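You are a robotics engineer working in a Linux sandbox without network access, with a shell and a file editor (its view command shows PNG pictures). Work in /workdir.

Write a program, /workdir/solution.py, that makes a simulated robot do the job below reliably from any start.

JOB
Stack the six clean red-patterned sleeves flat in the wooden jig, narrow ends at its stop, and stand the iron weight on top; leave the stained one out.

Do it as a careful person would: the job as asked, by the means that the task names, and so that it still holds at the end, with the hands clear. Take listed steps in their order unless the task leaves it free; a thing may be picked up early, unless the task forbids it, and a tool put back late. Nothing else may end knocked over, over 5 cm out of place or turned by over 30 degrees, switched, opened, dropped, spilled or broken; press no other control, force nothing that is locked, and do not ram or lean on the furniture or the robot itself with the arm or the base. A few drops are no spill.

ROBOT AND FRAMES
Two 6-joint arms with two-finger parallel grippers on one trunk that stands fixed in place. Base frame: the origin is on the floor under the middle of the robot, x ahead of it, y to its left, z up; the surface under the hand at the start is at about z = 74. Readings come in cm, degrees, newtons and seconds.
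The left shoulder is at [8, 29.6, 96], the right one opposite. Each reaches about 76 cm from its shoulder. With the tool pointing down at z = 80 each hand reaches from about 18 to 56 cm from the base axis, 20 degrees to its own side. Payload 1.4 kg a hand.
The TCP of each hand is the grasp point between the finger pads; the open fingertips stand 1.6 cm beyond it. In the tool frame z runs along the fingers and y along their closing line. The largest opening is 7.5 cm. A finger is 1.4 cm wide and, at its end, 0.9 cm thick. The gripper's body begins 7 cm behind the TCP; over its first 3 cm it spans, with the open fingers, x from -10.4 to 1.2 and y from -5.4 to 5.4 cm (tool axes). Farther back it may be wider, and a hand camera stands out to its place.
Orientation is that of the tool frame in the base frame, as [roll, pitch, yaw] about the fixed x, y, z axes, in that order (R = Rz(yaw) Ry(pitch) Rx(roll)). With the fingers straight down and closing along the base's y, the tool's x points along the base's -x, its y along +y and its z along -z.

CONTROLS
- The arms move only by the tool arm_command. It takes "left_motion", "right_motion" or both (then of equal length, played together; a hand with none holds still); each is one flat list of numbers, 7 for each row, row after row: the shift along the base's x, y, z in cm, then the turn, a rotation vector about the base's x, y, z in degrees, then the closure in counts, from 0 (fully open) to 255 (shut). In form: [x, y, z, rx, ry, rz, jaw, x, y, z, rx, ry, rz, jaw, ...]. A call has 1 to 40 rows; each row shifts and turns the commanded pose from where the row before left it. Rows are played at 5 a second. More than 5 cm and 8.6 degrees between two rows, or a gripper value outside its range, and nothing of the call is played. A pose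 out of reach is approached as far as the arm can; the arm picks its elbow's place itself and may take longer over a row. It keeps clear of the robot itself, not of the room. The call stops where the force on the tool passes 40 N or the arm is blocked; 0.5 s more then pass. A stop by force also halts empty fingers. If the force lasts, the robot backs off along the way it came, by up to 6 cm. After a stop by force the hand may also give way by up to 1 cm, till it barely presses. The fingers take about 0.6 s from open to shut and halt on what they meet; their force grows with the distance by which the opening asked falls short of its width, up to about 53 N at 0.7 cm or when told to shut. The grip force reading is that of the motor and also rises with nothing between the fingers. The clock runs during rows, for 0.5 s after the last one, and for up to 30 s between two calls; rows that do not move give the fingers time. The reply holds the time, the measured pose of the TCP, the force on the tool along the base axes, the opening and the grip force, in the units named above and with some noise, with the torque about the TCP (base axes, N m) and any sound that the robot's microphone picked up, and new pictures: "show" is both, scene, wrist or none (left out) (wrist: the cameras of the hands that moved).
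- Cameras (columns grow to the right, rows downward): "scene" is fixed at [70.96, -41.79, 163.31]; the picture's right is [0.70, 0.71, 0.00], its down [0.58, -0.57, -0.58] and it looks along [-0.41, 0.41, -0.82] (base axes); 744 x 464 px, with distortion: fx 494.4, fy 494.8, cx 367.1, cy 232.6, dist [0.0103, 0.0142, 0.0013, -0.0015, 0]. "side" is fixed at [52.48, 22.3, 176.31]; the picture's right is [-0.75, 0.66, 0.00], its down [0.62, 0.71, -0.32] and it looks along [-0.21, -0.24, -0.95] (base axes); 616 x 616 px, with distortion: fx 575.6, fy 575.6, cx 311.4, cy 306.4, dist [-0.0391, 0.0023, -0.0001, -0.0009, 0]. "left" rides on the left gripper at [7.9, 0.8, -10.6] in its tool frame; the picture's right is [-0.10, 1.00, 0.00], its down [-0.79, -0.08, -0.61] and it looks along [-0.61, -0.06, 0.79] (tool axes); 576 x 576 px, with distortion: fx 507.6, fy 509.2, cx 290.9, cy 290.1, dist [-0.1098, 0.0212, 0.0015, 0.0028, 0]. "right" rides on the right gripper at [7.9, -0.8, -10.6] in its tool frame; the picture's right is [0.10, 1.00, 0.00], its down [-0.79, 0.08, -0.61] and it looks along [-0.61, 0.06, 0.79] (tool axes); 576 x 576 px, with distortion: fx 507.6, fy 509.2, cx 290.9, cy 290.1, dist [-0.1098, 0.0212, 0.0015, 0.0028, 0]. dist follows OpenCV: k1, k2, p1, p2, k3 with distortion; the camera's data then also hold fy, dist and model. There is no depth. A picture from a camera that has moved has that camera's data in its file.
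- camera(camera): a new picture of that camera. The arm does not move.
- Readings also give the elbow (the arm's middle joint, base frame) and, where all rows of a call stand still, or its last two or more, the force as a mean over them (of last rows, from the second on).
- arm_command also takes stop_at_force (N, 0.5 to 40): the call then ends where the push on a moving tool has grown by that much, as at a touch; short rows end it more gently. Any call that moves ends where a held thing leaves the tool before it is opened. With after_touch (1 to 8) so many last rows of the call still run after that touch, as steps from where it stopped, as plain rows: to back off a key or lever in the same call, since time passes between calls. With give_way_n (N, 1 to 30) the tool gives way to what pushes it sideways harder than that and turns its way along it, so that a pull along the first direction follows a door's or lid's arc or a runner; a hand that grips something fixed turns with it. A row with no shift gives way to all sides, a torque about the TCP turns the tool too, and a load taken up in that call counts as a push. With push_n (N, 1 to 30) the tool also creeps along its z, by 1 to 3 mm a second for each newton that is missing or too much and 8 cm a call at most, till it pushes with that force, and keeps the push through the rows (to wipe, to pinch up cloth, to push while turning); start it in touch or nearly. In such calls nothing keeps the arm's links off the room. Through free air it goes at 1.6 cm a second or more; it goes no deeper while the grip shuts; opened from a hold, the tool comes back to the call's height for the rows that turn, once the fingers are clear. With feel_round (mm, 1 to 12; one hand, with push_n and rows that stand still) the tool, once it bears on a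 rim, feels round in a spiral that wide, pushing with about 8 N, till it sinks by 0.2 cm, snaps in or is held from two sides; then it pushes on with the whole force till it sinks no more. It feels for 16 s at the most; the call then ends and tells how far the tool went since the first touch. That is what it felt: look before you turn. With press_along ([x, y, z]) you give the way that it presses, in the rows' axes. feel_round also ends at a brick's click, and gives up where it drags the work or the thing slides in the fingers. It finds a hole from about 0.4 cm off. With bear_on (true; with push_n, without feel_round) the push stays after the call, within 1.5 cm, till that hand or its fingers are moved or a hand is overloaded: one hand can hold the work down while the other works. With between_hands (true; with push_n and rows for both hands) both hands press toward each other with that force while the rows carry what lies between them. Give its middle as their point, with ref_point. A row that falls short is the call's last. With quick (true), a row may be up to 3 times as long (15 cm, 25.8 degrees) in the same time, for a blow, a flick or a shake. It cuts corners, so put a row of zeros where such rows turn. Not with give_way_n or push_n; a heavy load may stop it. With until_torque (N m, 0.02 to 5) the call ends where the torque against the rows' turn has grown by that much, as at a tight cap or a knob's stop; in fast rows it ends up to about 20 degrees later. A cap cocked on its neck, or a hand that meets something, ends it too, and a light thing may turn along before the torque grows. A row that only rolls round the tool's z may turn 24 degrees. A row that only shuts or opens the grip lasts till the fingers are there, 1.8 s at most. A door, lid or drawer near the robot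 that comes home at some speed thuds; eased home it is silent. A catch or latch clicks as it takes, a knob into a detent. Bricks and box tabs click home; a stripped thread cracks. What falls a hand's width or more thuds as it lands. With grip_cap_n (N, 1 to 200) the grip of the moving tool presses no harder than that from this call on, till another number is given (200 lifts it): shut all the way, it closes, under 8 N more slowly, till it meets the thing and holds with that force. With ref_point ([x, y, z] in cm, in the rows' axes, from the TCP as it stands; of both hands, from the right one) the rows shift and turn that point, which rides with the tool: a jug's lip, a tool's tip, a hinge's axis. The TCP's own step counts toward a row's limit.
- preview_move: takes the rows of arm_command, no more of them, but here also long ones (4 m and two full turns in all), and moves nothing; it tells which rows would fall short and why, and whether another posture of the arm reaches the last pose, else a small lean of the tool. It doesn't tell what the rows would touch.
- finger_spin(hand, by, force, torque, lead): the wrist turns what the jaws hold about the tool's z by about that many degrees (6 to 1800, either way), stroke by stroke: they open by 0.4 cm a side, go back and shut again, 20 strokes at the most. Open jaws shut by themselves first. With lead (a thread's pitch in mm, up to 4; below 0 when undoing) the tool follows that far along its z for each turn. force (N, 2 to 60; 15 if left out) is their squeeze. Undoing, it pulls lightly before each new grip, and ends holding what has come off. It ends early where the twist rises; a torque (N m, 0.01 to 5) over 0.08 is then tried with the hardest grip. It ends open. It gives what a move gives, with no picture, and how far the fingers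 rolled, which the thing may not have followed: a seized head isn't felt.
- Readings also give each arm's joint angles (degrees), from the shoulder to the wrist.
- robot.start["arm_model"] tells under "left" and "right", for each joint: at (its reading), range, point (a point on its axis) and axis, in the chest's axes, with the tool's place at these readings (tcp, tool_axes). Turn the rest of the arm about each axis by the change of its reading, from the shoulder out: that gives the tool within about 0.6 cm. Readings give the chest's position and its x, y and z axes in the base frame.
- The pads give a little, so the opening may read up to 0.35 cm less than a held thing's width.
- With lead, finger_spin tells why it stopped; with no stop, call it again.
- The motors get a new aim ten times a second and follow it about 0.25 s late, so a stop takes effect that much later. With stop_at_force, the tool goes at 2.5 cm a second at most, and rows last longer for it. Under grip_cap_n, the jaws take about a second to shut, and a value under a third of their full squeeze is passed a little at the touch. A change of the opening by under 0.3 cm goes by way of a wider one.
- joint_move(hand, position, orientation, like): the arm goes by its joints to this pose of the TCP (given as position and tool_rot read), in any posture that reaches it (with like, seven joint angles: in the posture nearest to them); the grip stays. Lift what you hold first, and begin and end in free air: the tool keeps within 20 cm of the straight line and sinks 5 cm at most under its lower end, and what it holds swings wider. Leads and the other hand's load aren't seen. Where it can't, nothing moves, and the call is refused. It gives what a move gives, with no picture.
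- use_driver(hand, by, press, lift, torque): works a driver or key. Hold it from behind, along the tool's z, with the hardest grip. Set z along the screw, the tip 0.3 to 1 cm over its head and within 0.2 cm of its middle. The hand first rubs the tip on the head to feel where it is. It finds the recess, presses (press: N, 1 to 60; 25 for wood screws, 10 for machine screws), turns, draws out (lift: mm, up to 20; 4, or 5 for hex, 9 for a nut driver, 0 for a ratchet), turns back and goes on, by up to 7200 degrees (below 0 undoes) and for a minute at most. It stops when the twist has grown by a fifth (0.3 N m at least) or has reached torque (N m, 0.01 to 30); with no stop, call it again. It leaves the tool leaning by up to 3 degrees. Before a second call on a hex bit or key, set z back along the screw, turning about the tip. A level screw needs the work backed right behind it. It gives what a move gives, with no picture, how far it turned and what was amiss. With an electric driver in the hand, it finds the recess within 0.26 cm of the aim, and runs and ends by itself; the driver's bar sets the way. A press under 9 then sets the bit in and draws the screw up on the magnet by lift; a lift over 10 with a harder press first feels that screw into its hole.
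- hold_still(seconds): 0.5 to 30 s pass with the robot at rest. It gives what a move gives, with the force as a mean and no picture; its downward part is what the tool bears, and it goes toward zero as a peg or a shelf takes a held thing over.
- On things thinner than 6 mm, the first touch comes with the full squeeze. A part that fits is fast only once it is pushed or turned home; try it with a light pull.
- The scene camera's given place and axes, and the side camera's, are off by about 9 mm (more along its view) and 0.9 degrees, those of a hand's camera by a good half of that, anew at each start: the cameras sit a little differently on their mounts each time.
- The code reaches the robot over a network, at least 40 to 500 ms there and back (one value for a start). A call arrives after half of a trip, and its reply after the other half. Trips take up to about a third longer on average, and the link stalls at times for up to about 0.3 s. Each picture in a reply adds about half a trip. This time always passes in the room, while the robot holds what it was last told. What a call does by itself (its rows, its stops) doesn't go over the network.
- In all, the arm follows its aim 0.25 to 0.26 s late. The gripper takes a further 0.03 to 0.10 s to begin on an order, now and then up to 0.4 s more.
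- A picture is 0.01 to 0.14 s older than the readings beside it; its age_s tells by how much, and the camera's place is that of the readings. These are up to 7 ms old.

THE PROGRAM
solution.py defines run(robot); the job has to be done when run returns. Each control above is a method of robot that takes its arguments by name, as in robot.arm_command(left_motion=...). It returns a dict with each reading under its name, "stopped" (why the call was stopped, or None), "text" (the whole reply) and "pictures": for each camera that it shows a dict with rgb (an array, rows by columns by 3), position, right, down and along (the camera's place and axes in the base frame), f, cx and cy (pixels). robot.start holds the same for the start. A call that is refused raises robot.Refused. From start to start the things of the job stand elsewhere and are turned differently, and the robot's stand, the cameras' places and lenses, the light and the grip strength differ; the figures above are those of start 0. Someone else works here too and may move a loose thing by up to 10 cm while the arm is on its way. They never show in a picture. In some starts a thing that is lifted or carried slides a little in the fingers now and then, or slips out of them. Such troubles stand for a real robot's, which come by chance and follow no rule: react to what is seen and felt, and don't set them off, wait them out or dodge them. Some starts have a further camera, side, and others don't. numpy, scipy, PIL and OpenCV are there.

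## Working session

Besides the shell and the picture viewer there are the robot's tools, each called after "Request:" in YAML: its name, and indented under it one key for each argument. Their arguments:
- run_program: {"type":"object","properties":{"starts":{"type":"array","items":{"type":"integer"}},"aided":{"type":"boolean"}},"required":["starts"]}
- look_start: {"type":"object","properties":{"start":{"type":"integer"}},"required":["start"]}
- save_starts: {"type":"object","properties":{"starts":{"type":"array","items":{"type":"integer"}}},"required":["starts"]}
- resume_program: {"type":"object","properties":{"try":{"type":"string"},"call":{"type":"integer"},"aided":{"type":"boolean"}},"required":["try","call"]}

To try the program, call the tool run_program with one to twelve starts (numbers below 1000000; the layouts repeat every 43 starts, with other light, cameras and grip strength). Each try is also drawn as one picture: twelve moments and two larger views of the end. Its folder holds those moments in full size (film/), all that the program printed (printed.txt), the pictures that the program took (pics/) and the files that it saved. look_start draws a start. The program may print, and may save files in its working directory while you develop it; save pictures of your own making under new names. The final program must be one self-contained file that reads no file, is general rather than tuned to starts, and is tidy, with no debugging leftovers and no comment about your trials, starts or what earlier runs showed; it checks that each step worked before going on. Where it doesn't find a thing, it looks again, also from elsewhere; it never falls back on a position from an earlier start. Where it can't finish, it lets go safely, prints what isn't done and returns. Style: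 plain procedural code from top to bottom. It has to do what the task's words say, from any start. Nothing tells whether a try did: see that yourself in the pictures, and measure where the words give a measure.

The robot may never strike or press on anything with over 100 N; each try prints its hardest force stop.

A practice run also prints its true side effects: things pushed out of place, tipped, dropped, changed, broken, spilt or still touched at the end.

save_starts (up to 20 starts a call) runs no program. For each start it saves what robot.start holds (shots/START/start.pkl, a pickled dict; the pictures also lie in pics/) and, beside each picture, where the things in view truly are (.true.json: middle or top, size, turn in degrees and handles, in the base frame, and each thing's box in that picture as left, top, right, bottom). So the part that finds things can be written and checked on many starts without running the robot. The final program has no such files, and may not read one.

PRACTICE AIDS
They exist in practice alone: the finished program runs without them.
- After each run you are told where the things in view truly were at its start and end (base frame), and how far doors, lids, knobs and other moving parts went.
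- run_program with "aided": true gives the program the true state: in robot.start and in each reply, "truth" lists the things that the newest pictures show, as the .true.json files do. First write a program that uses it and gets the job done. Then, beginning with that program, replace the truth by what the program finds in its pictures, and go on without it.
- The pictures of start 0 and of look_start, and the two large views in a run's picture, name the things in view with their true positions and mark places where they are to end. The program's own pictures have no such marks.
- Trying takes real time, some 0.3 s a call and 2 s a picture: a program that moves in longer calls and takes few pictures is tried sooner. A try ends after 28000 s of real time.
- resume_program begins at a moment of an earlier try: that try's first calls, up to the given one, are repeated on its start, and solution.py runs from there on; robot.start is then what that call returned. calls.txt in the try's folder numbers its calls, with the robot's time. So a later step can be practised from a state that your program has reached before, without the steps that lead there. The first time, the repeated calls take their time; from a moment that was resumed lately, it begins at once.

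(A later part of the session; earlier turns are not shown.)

View /workdir/dev/a.png

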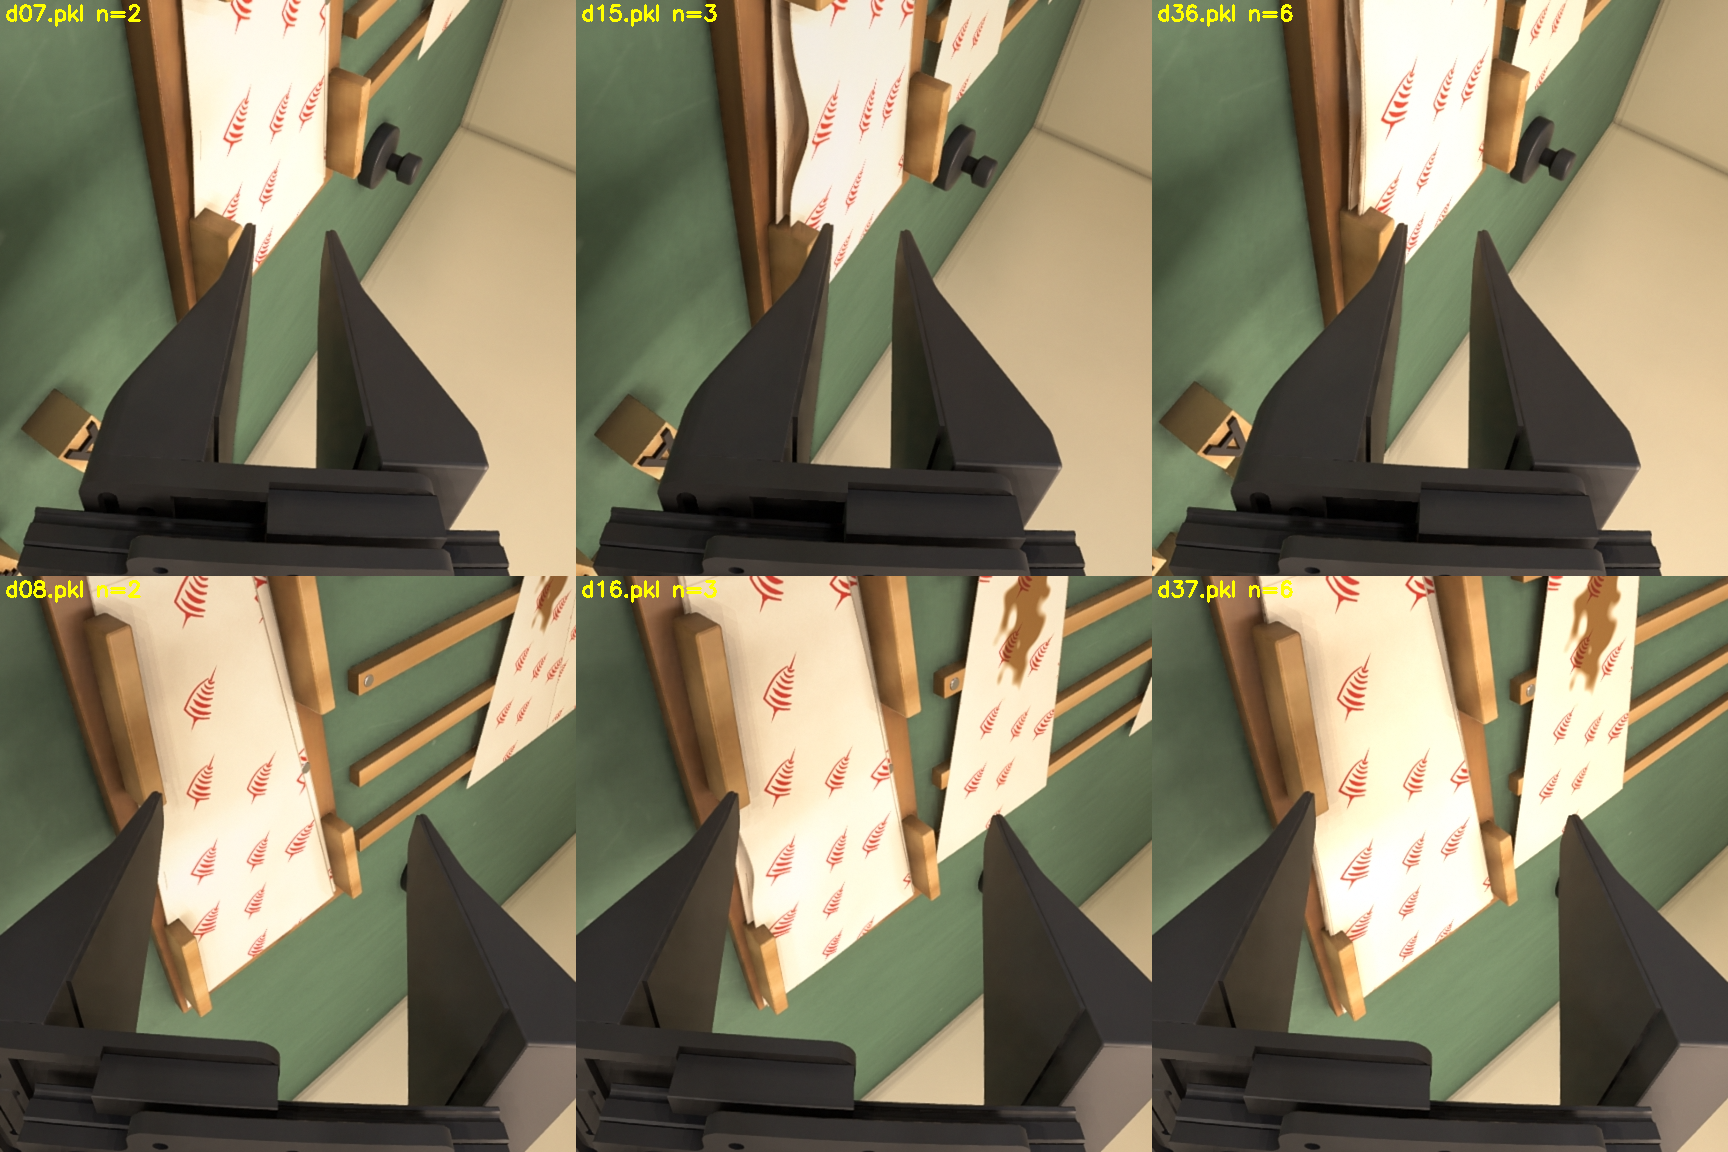

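View /workdir/runs/046_start13/film.png

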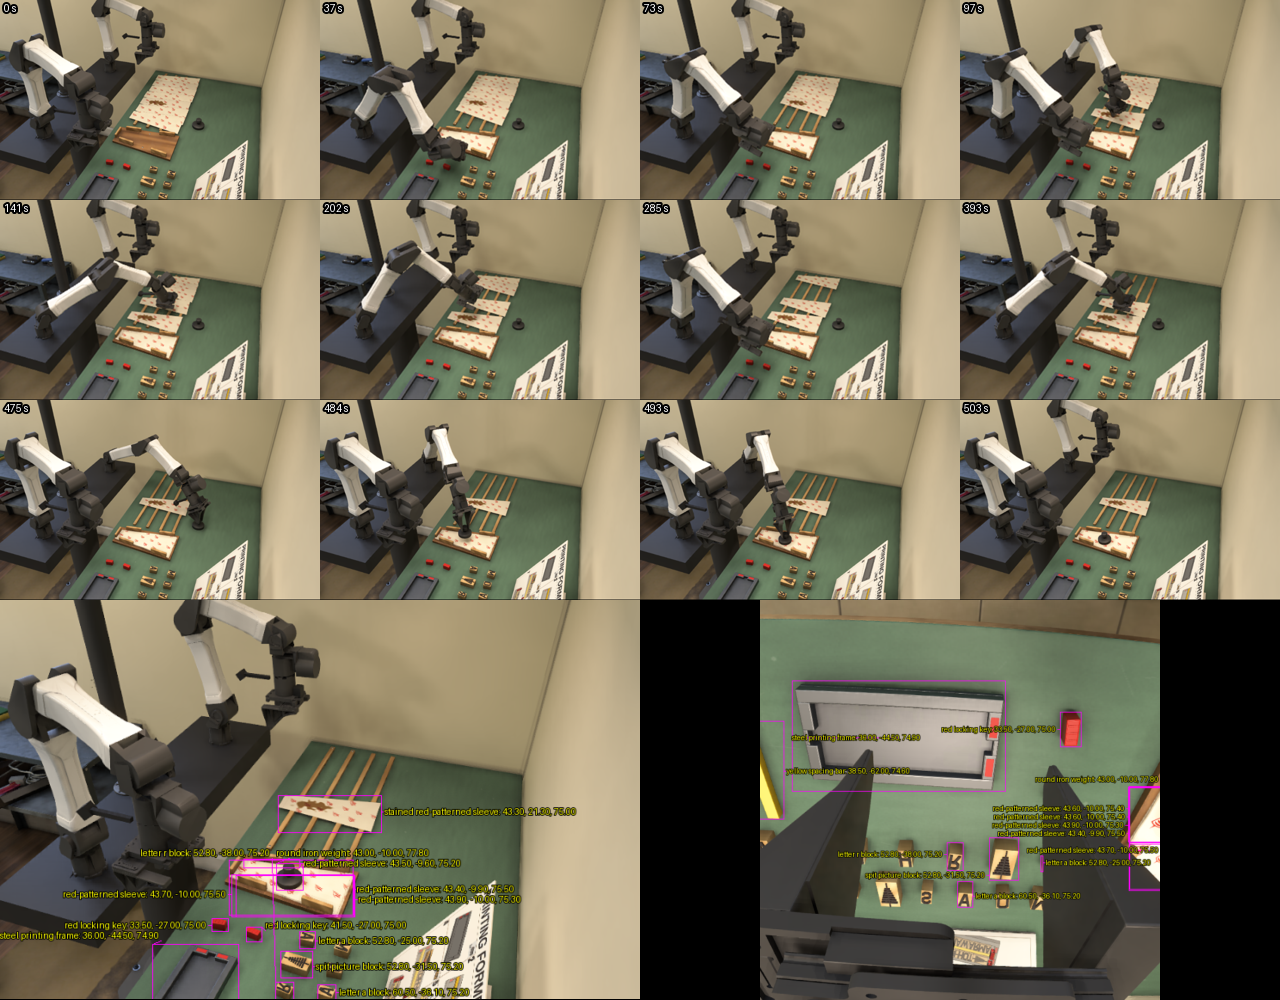

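```bash
cd /workdir; ls; wc -l dev/p*.py dev/dbg.py; cat dev/build.sh; cat dev/p2.py
```

```text
dev
pics
runs
shots
solution.py
start0
  316 dev/p1.py
  175 dev/p2.py
  161 dev/p2_033.py
  306 dev/p3.py
  250 dev/p3_033.py
  140 dev/p4.py
  107 dev/p4_033.py
   50 dev/dbg.py
 1505 total
cd /workdir/dev; cat p1.py dbg.py p2.py p3.py ${1:-p4.py} > ../solution.py; python3 -c "import ast;ast.parse(open('/workdir/solution.py').read())"


# ---------------------------------------------------------------- arms

class Unfinished(Exception):
    """A step failed although it was tried again."""


JOINTS = [0, 1, 3, 4, 5, 6]
PLAY = np.array([0.3, 1.45, 1.15, 0.75, 0.85, 0.55])


def forward(arm, q):
    """Pose of the TCP at these joint angles, and how it changes with each of them."""
    model, axes, shift, joints = arm["model"], np.eye(3), arm["chest"], []
    for angle, j in zip(q, JOINTS):
        point, axis = axes @ model["point"][j] + shift, axes @ model["axis"][j]
        joints.append((point, axis))
        step = spin(axis * (angle - model["at"][j]))
        axes, shift = step @ axes, step @ (shift - point) + point
    tcp = axes @ model["tcp"] + shift
    points, lines = np.array(joints).transpose(1, 0, 2)
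    return tcp, axes @ np.transpose(model["tool_axes"]), np.vstack([np.radians(np.cross(lines, tcp - points).T), lines.T])


def inverse(arm, place, axes, q):
    """Joint angles for a pose, starting from q, and what is left of the distance to it."""
    low, high = np.array(arm["model"]["range"])[JOINTS].T
    for _ in range(25):
        tcp, now, jacobian = forward(arm, q)
        error = np.r_[place - tcp, rotvec(axes @ now.T)]
        if np.abs(error).max() < 0.005:
            break
        step = np.linalg.solve(jacobian.T @ jacobian + 1e-4 * np.eye(6), jacobian.T @ error)
        q = np.clip(q + step / max(1, np.abs(step).max() / 20), low, high)
    return q, np.abs(error).max()


def believe(arm, bias):
    """Take the joints to stand this far from their motors' readings."""
    arm["bias"] = bias
    arm["place"], arm["axes"], _ = forward(arm, arm["motors"] + bias)


def read(arm, reply):
    name = arm["name"]
    place, axes = np.array(reply[name + "_position"], float), turn(*reply[name + "_tool_rot"])
    arm["motors"] = inverse(arm, place, axes, np.array(reply[name + "_joint angles"], float)[JOINTS])[0]
    arm["gap"], arm["force"], arm["reply"] = reply[name + "_finger_gap"], np.array(reply[name + "_force"], float), reply
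    believe(arm, arm["bias"])


def new_arm(robot, name):
    arm = {"name": name, "robot": robot, "model": robot.start["arm_model"][name], "chest": np.array(robot.start["chest position"], float),
           "opening": 7.5, "lead": np.array([-PLAY, PLAY]), "bias": np.zeros(6), "mount": None, "located": False}
    read(arm, robot.start)
    arm["aim"], arm["home"] = (arm["place"], arm["axes"]), (arm["place"] - [3, 0, 0], arm["axes"])
    return arm


def learn(arm, way, moved):
    """Note how far each joint has stayed behind its aim: a small surprise is friction, a large one a load, which acts both ways."""
    lag = inverse(arm, *arm["aim"], arm["motors"])[0] - arm["motors"]
    change = lag - np.where(way > 0, arm["lead"][1], arm["lead"][0])
    driven = moved | (way * change > 0)
    change = np.where(driven, change, lag - np.clip(lag, *arm["lead"]))
    friction = np.clip(change, -0.3 - 0.5 * PLAY, 0.3 + 0.5 * PLAY)
    arm["lead"] = arm["lead"] + change - friction + friction * driven * np.where([way < 0, way > 0], 0.8, 0.15)


def move(arm, poses, opening=None, step=3.0, rest=1, free=True, **options):
    """Take the TCP through the poses on straight lines, aiming each joint past its goal by its friction.

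    In free air, where the arm comes to rest teaches how much that friction is, and a stopped move is finished slowly."""
    arm["opening"] = arm["opening"] if opening is None else opening
    counts = 255 * (1 - arm["opening"] / 7.5)
    before, (aim, aim_axes) = arm["motors"], arm["aim"]
    lead = np.clip(inverse(arm, aim, aim_axes, before)[0] - before, *arm["lead"])
    place, axes, rows, passed, way = arm["place"], arm["axes"], [], [], np.zeros(6)
    q = anchor = before + arm["bias"]
    for k, (goal, goal_axes) in enumerate(poses):
        swing = rotvec(goal_axes @ axes.T)
        n = int(max(np.linalg.norm(goal - place) / step, np.linalg.norm(swing) / (2.5 * step))) + 1
        for s in np.arange(1, n + 1) / n:
            q = inverse(arm, place + s * (goal - place), spin(s * swing) @ axes, q)[0]
            moving = np.abs(q - anchor) > 0.08
            way, anchor = np.where(moving, np.sign(q - anchor), way), np.where(moving, q, anchor)
            lead = np.where(way > 0, arm["lead"][1], np.where(way < 0, arm["lead"][0], 0.6 * lead + 0.4 * arm["lead"].mean(0)))
            target, target_axes, _ = forward(arm, q - arm["bias"] + lead)
            row = np.r_[target - aim, rotvec(target_axes @ aim_axes.T)]
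            parts = int(max(np.linalg.norm(row[:3]) / 4.9, np.linalg.norm(row[3:]) / 8.4)) + 1
            rows += [[*(row / parts), counts]] * parts
            passed.append((place + (s - 0.5 / n) * (goal - place), k))
            aim, aim_axes = target, target_axes
        place, axes = goal, goal_axes
    rows += [[0, 0, 0, 0, 0, 0, counts]] * rest
    for k in range(0, len(rows), 40):
        chosen = {key: value for key, value in options.items() if key != "show" or k + 40 >= len(rows)}
        reply = arm["robot"].arm_command(**{arm["name"] + "_motion": np.ravel(rows[k:k + 40]).tolist()}, **chosen)
        if reply["stopped"]:
            break
    read(arm, reply)
    arm["aim"] = forward(arm, arm["motors"])[:2] if reply["stopped"] else (aim, aim_axes)
    if free and rest and not reply["stopped"]:
        learn(arm, way, way * (arm["motors"] - before) > 0.15)
    if len(poses): note('  mv', arm["name"][0], 't %.1f' % reply['t'], 'err', arm['place'] - poses[-1][0], rotvec(arm['axes'] @ poses[-1][1].T), 'F', arm['force'], 'gap', arm['gap'], reply['stopped'] or '')  #D
    if reply["stopped"] and free and len(poses):
        if "stop_at_force" in options:
            raise Unfinished("the %s arm is blocked" % arm["name"])
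        k = min(passed, key=lambda point: np.linalg.norm(point[0] - arm["place"]))[1]
        move(arm, poses[k:], step=1, rest=rest, stop_at_force=30, **options)


def arrive(arm, pose, within, **options):
    """Move to a pose, and again while the arm comes to rest too far from it."""
    for _ in range(4):
        move(arm, [pose], **options)
        if np.linalg.norm(arm["place"] - pose[0]) < within:
            break


def tip_at(frame, point, tilt, gap=0.0):
    """The TCP pose that puts the right-hand fingertip at a point of a flat frame (z above the deck), the tool tilted from straight down."""
    axes = turn(z=frame[2] + tilt[2]) @ turn(x=tilt[0]) @ turn(y=tilt[1]) @ DOWN
    return outof(frame, point) + [0, 0, DECK] - axes @ [0, -gap / 2, 1.6], axes


def tip_of(arm, frame, gap=0.0):
    return into(frame, arm["place"] + arm["axes"] @ [0, -gap / 2, 1.6]) - [0, 0, DECK]


def touch(arm, frame, point, tilt, gap=0.0):
    """Lower the fingertip toward this point, and on past it, until something holds it up. Returns its height there."""
    for depth in point[2] - np.array([0, 0.5, 1.0]):
        move(arm, [tip_at(frame, (point[0], point[1], depth), tilt, gap)], step=1, free=False)
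        level = tip_of(arm, frame, gap)[2]
        note('   touch', tip_of(arm, frame, gap) - [point[0], point[1], 0], depth)  #D
        if level > depth + 0.3:
            break
    return level


def outward(arm, point):
    return unit((point - arm["chest"] - arm["model"]["point"][0]) * [1, 1, 0])


def bearing(arm, point):
    return np.degrees(np.arctan2(*outward(arm, point)[1::-1]))


def reaches(arm, pose, spare=2.5):
    return inverse(arm, pose[0] + spare * outward(arm, pose[0]), pose[1], arm["motors"])[1] < 0.05


def withdraw(arm):
    """Straight up, then back to where the arm began."""
    if np.linalg.norm(arm["place"] - arm["home"][0]) > 4:
        lift = arm["place"] + [0, 0, max(0, DECK + 10 - arm["place"][2])] - outward(arm, arm["place"])
        move(arm, [(lift, arm["axes"]), arm["home"]], rest=0)


def hand_view(arm):
    """What the hand's camera shows now, placed where the arm is believed to be."""
    name = arm["name"]
    picture = arm["reply"].get("pictures", {}).get(name) or arm["robot"].camera(camera=name)["pictures"][name]
    if arm["mount"] is None:
        arm["mount"] = find_mount(picture, *forward(arm, arm["motors"])[:2], arm["gap"])
    view = dict(new_view(picture), place=arm["place"] + arm["axes"] @ arm["mount"][0], axes=arm["axes"] @ arm["mount"][1])
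    mask_fingers(view, arm["place"], arm["axes"], arm["gap"])
    return view


def correct(arm, change):
    q = inverse(arm, arm["place"] + change[:3], spin(change[3:]) @ arm["axes"], arm["motors"] + arm["bias"])[0]
    believe(arm, q - arm["motors"])
```

```bash
cd /workdir; cat dev/p3.py
```

```text
# ---------------------------------------------------------------- looking

def things(job, without=None, margin=1.0):
    """The fixtures and the paper that may hide them; the sleeves on the rails are drawn larger by the margin."""
    parts = fixtures(job["jig"]) + [sleeve(pose, DECK, margin) for k, pose in job["row"].items() if k != without]
    return parts + [solid(job["jig"], (0, 30), (-4, -8.3), (4, 8.3), DECK, DECK + 0.2, PAPER)] * (job["stacked"] > 0)


def fixed_edges(job):
    return range(len(fixtures(job["jig"])))


def new_job(jig):
    """The jig, and where on the rails beside it to look for the sleeves, the topmost first."""
    return {"jig": jig, "row": {k: absolute(jig, (0.2, y, 0)) for k, y in enumerate(ROW)}, "stacked": 0, "doubt": 8}


def survey(view):
    """Where the scene camera sees the jig with the row of sleeves."""
    jig = np.array([28.0, -17.0, 0.0])
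    for grids, gap in (([span(18, 1), span(25, 1), span(12, 4)], 3), ([span(1, 0.25), span(1, 0.25), span(3, 0.5)], 1.5)):
        solids = things(new_job(jig), margin=0)
        jig = search(view, outline(view, solids, range(len(solids)), 1.5), jig, grids, gap)
    return jig


def find_camera(view, arm, job, share):
    """The change of the hand's believed pose that fits the view to the fixtures; None if they aren't recognised."""
    solids, centre, best = things(job, margin=0), np.r_[arm["place"][:2], 0], (0, None)
    edges = outline(view, solids, range(len(solids)), 0.8)
    tries = [(centre, 0.5), (search(view, edges, centre, [span(1.5, 0.3), span(1.5, 0.3), [0]], 7), 0.7)] * arm["located"]
    for seen, doubt in tries + [(None, 1.5)]:
        if seen is None:
            seen = search(view, edges, centre, [span(5, 0.5), span(5, 0.5), span(4, 4)], 12)
        first = np.r_[(centre - seen)[:2], 0, 0, 0, -seen[2]]
        ranges = [reach for reach in (30, 18, 10, 6, 4) if reach < 40 * doubt]
        change, _, count, shares = fit(shifted(view, arm["place"], first), arm["place"] + first[:3], (doubt, 3 * doubt), ranges, things(job), fixed_edges(job))
        note('   cam', first[[0, 1, 5]], change, count, round(shares[0], 2))  #D
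        change = np.r_[first[:3] + change[:3], rotvec(spin(change[3:]) @ spin(first[3:]))]
        likely = np.linalg.norm(arm["place"] + change[:3] - forward(arm, arm["motors"])[0]) < job["doubt"]
        if likely and count > 1.1 * best[0] and count >= 40 and shares[0] > share:
            best = count, change
            if shares[0] > 0.85:
                break
    return best[1]


def look(arm, job, share=0.65):
    """Correct the arm's bias by its camera's picture. Returns the corrected view, or None."""
    view = hand_view(arm)
    dump(arm, job)  #D
    change = find_camera(view, arm, job, share)
    if change is None:
        snap('nolook')  #D
        return None
    view = shifted(view, arm["place"], change)
    correct(arm, change)
    arm["located"] = True
    return view


def look_at_jig(arm, job, heights=(9, 13, 17)):
    for height in heights:
        move(arm, [tip_at(job["jig"], (7, -3, height), (40, 0, -14))], 7.5, rest=2, show="wrist")
        view = look(arm, job)
        if view is not None:
            return view
    raise Unfinished("the jig is not recognised")


def find_jig(right):
    """Find the jig and the stained sleeve from above, then place the jig where the right arm's readings have it."""
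    view = new_view(right["robot"].start["pictures"]["scene"])
    job = seen = new_job(survey(view))
    blots = [blot(view, pose) for pose in seen["row"].values()]
    look_at_jig(right, job, (13, 17, 21))
    shift = np.r_[(forward(right, right["motors"])[0] - right["place"])[:2], 0]
    correct(right, np.r_[shift, 0, 0, 0])
    job = dict(new_job(seen["jig"] + shift), doubt=3.5, scene_shift=shift, stained=np.argmax(blots) if max(blots) > 3 else None)
    move(right, [tip_at(job["jig"], (15, -7.5, 5), (61, RAKE, EDGE_YAW))], 2, rest=2, show="wrist")
    look(right, job)
    job["bias at jig"] = right["bias"]
    return job


def find_sleeve(arm, job, k):
    """Look for sleeve k where it was last known, then from higher up and farther around. Notes its pose; returns the view."""
    middle = absolute(job["row"][k], (14, 0, 0))
    for height, grids, gap in ((9, (span(2.5, 0.25), span(3, 0.25), span(12, 1)), 6), (14, (span(6, 0.5), span(8, 0.5), span(32, 2)), 9),
                               (19, (span(10, 0.5), span(14, 0.5), span(45, 3)), 9)):
        if arm["name"] == "right":
            spot = tip_at(middle * [1, 1, 0], (-5, -8 - (height - 9) / 2, height), (44, 0, -14))
        else:
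            spot = tip_at(np.r_[middle[0], middle[1] - 1, min(bearing(arm, middle), -15)], (-9, 0, height + 1), (0, 0, 0))
        move(arm, [spot], 7.5, rest=2, show="wrist")
        view = look(arm, job) or hand_view(arm)
        solids = things(job, without=k)
        edges = outline(view, solids + [sleeve(job["row"][k], DECK + 0.03)], [len(solids)], 0.7)
        pose = absolute(search(view, edges, middle, grids, gap), (-14, 0, 0))
        change, pose, count, shares = fit(view, arm["place"], (0.3, 0.9), (10, 6, 4, 4), solids, fixed_edges(job), pose)
        note('   sleeve', k, relative(job["jig"], pose), change, count, np.round(shares, 2), 'blot', blot(view, pose)); snap('sleeve%d' % k)  #D
        if min(shares) > 0.65:
            view = shifted(view, arm["place"], change)
            correct(arm, change)
            job["row"][k] = pose
            return view
    raise Unfinished("sleeve %d of the row is not found" % (k + 1))


# ---------------------------------------------------------------- sleeves

def drag(arm, start, goal, point, level, press):
    """Put the shut fingertips on a point of a sleeve at about this level, press, and slide it from one flat pose to another."""
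    heading = min(bearing(arm, (outof(start, point) + outof(goal, point)) / 2), 0) - start[2]
    for lean in range(8, 48, 8):
        tilt = (0, -lean, heading)
        x, y, z = np.add(point, [0, 0, level]) + turn(z=heading) @ turn(y=-lean) @ [0.2, 0, 0]
        if all(reaches(arm, tip_at(pose, (x, y, z + 4), tilt)) for pose in (start, goal)):
            break
    note('   drag', relative(start, goal), point, tilt)  #D
    move(arm, [tip_at(start, (x, y, z + 5), tilt)], 0, rest=0)
    arrive(arm, tip_at(start, (x, y, z + 1.5), tilt), 0.5)
    z = touch(arm, start, (x, y, z - 1.1), tilt)
    ahead, length = np.zeros(3), np.linalg.norm(outof(goal, point) - outof(start, point))
    x, y = tip_of(arm, start)[:2]
    for share in (1, 1, 1, 1) if length < 4 else (0.2, 0.6, 1, 1):
        place, axes = tip_at(start + share * (goal - start), (x, y, z - press), tilt)
        move(arm, [(place + ahead, axes)], step=1.2, free=False)
        short = (place - arm["place"]) * [1, 1, 0]
        note('     short', short, arm['force'])  #D
        if share == 1 and np.linalg.norm(short) < 0.25 + 0.07 * length:
            break
        ahead += 0.7 * short
    move(arm, [(arm["place"] + [0, 0, 4], axes)], step=2, rest=0)


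def slide(left, job, k, y):
    """Slide sleeve k along the rails in short legs, until it lies square and this far from the jig.

    It may swivel under the fingertips, so they press on the rail from which that would straighten it.
    They also work it a little toward the robot, away from what stands beyond its wide end."""
    jig, slack = job["jig"], 1
    for _ in range(10):
        find_sleeve(left, job, k)
        start = relative(jig, job["row"][k])
        middle, yaw = outof(start, (14, 0, 0))[1], start[2]
        rest = abs(y - middle)
        if rest < 1.3 * slack and abs(yaw) < 6 * slack:
            withdraw(left)
            return
        slack += 0.3 * (rest < 4)
        way = np.copysign(max(rest / (rest // 10 + 1), abs(yaw) / 4 - 2.5), y - middle)
        inward = np.clip(start[0] + 0.8, 0, 0.7)
        rail = (RAILS[2] if np.sign(way) * yaw < -8 else RAILS[1]) + inward / 2
        point = into(start, (rail, outof(start, (rail - start[0], np.copysign(1.5, way), 0))[1], 0))
        goal = absolute(jig, (rail - inward - point[0], middle + way, 0))
        drag(left, job["row"][k], goal, point, 0, 1.2)
        job["row"][k] = goal
        truth(left["robot"], 'dragged', 8, 70)  #D
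    raise Unfinished("sleeve %d of the row does not slide" % (k + 1))


def scoop_site(job, k):
    """Where the near edge of sleeve k crosses between the middle rails, and the yaw of a finger pad along that edge."""
    x, y, yaw = relative(job["jig"], absolute(job["row"][k], (15.5, -5.3, 0)))
    return absolute(job["jig"], (np.clip(x, 14.0, 15.4), y, 0)), EDGE_YAW + yaw


def scoop(arm, job, k, clearance):
    """Skim the lower finger over the table and under the edge of sleeve k, turn it flatter, shut and lift.

    Returns how far from its narrow end the sleeve is held, or None."""
    site, yaw = scoop_site(job, k)
    upright, flat = (30, RAKE, yaw), (52, RAKE, yaw)
    held(arm, job, 'before')  #D
    move(arm, [tip_at(site, p, upright, SCOOP_GAP) for p in ((-0.5, -1.2, 4.5), (0, -0.7, 1.6))], SCOOP_GAP, step=2)
    table = touch(arm, site, (0, -0.7, -1.4), upright, SCOOP_GAP)
    for y, z in ((-1.2, 0.28), (-0.4, 0.13), (0.4, 0.03), (1.5, 0)):
        move(arm, [tip_at(site, (0, y, table + clearance + z), upright, SCOOP_GAP)], step=0.5, free=y < 1)
        note('   slid', tip_of(arm, site, SCOOP_GAP) - [0, 0, table])  #D
    grip = tip_of(arm, job["row"][k], SCOOP_GAP)[0]
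    move(arm, [tip_at(site, (0, 2.1, table + 1.0), flat, SCOOP_GAP)], step=1.2, rest=0)
    move(arm, [], 0, rest=4)
    note('   shut', round(grip, 2), tip_of(arm, job["row"][k]), arm["gap"])  #D
    job["row"][k] = job["row"][k] + [0, 1, 0]
    move(arm, [tip_at(site, p, flat) for p in ((0, 2.5, 4), (0, 0, 10))], step=2, rest=0)
    return grip if arm["gap"] > HELD else None


def bring(arm, job, k, grip):
    """Carry sleeve k to above the jig. If it slips out before that, note where it must have fallen and return False."""
    believe(arm, job["bias at jig"])
    here, above = tip_of(arm, job["jig"]), np.array([grip + 4, 0.5, 13])
    count = int(here[1] / 10) + 1
    for share in np.arange(1, count + 1) / count:
        move(arm, [tip_at(job["jig"], here + share * (above - here), (52 + 20 * share, RAKE, EDGE_YAW + 1.7))], step=2.5, rest=0)
        x, y, _ = tip_of(arm, job["jig"])
        if arm["gap"] <= HELD and y > 4:
            job["row"][k] = absolute(job["jig"], (x - grip, y + 6, 0))
            return False
    del job["row"][k]
    return True


def lay(arm, job, grip):
    """Bring the held sleeve down between the fences, a little back where they are wider apart, and slide it up to the stop."""
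    way = [(4, -3, 8.5, 72), (2.5, -5, 5.5, 67), (1.0, -4.0, 3.4, 63), (-0.2, -3.4, 2.5, 61), (-0.2, -6.8, 2.5, 61), (-0.2, -7.5, 5, 61)]
    way = [tip_at(job["jig"], (grip + x, y, z), (tilt, RAKE, EDGE_YAW + 1.7)) for x, y, z, tilt in way]
    move(arm, way[:3], step=1.5)
    move(arm, way[3:4], step=0.8)
    held(arm, job, 'low %.2f' % arm['gap'])  #D
    move(arm, [], 2, rest=3)
    move(arm, way[4:], step=1.2, rest=2, show="wrist")
    job["stacked"] += 1
    if look(arm, job, 0.9) is not None:
        job["bias at jig"] = arm["bias"]
    truth(arm["robot"], 'laid', -99, 9)  #D


def stack_faults(view, job):
    """How much of each fence's top is under paper, by side and end, and how far the paper stands out at the wide end."""
    def paper(x, y, z):
        points = outof(job["jig"], np.stack(np.broadcast_arrays(x, y, z), -1))
        return sample(view["maps"][PAPER], project(view, points)), shows(view, points)

    x = np.linspace(*FENCES.T, 16, axis=1)
    tops, seen = paper(x, np.reshape([-1, 1], (2, 1, 1)) * (3.85 + 0.12 * x), FENCE_TOP)
    ends = paper(np.arange(24, 34, 0.1), span(4, 1)[:, None], DECK + 0.1 * job["stacked"] + 0.1)[0]
    note('   faults', (tops * seen).sum(2).ravel(), seen.sum(2).ravel(), 24 + 0.1 * (ends > 0.5).sum(1) - 27)  #D
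    return (tops * seen).sum(2) / np.maximum(seen.sum(2), 6), np.median(24 + 0.1 * (ends > 0.5).sum(1)) - 26.75


def tuck(arm, job, side, x, beyond):
    """Through the gap between the fences, push a sleeve's edge inward until it is this far beyond its place."""
    jig, tilt, edge = job["jig"], (0, -8, 0), 2.8 + 0.12 * x + 1.0 - beyond
    move(arm, [tip_at(jig, (15, side * 9, z), tilt) for z in (6, 1)], 0)
    deck = touch(arm, jig, (15, side * 9, -1.8), tilt) + DECK - TOP
    move(arm, [tip_at(jig, p, tilt) for p in ((15, side * 9, deck + 1), (x, side * 8.5, deck + 0.6))], step=1)
    for y in (edge + 1.2, edge):
        move(arm, [tip_at(jig, (x, side * y, deck + 0.5), tilt)], step=0.6)
    held(arm, job, 'tucked')  #D
    move(arm, [tip_at(jig, (x, side * (edge + 1.5), deck + z), tilt) for z in (1, 6)], step=2, rest=0)


def settle(right, job):
    """Check that the top sleeve lies flat between the fences and at the stop, and nudge it until it does."""
    jig, tucks, drags = job["jig"], 0, 0
    for _ in range(7):
        covered, gap = stack_faults(look_at_jig(right, job), job)
        snap('check')  #D
        if covered.max() > 0.3:
            side, end = np.unravel_index(covered.argmax(), covered.shape)
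            tuck(right, job, (-1, 1)[side], (12.3, 15.3)[end], 0.3 + 0.3 * tucks)
            tucks += 1
        elif gap > 0.45:
            drag(right, absolute(jig, (gap, 0, 0)), absolute(jig, (-0.4 - 0.3 * drags, 0, 0)), (14, 0, 0), 0.12 * job["stacked"], 0.5)
            drags += 1
        else:
            return
        truth(right["robot"], 'nudged', -99, 9)  #D
    raise Unfinished("a sleeve does not lie flat at the stop")


def make_room(right, job):
    move(right, [tip_at(job["jig"], (8, -14, 14), (40, 0, -14))], 7.5, rest=0)


def awkward(right, job, k):
    """Whether sleeve k lies too far off, too much askew, or too near the jig or the stained sleeve to be scooped."""
    _, y, yaw = relative(job["jig"], absolute(job["row"][k], (14, 0, 0)))
    site, edge_yaw = scoop_site(job, k)
    far = y > STATION + 2.5 and not reaches(right, tip_at(site, (0, 2, -0.5), (30, RAKE, edge_yaw), SCOOP_GAP), 3.5)
    return far or abs(yaw) > 15 or y < (PARKING + 11.5 if min(job["row"]) < k else PARKING - 1.5)


def stack_sleeve(right, left, job, k):
    """Take sleeve k to the jig, unless it turns out to be stained."""
    for clearance in (0.17, 0.1, 0.2, 0.05, 0.25, 0.12, 0.17, 0.1):
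        if awkward(right, job, k):
            make_room(right, job)
            slide(left, job, k, min(STATION, ROW[k]))
        if blot(find_sleeve(right, job, k), job["row"][k]) > 4.5:
            job["stained"] = k
            return
        grip = None if awkward(right, job, k) else scoop(right, job, k, clearance)
        if grip is not None and bring(right, job, k, grip):
            lay(right, job, grip)
            settle(right, job)
            return
    raise Unfinished("sleeve %d of the row could not be picked up" % (k + 1))


def stack_sleeves(right, left, job):
    """Stack the clean sleeves from the top of the row down. The stained one is slid off those under it, and back afterward."""
    for k in range(len(ROW)):
        note('SLEEVE', k)  #D
        if k != job["stained"]:
            stack_sleeve(right, left, job, k)
        if k == job["stained"] and k < len(ROW) - 1:
            make_room(right, job)
            slide(left, job, k, PARKING)
    make_room(right, job)
    for k in job["row"]:
        slide(left, job, k, ROW[k])
```

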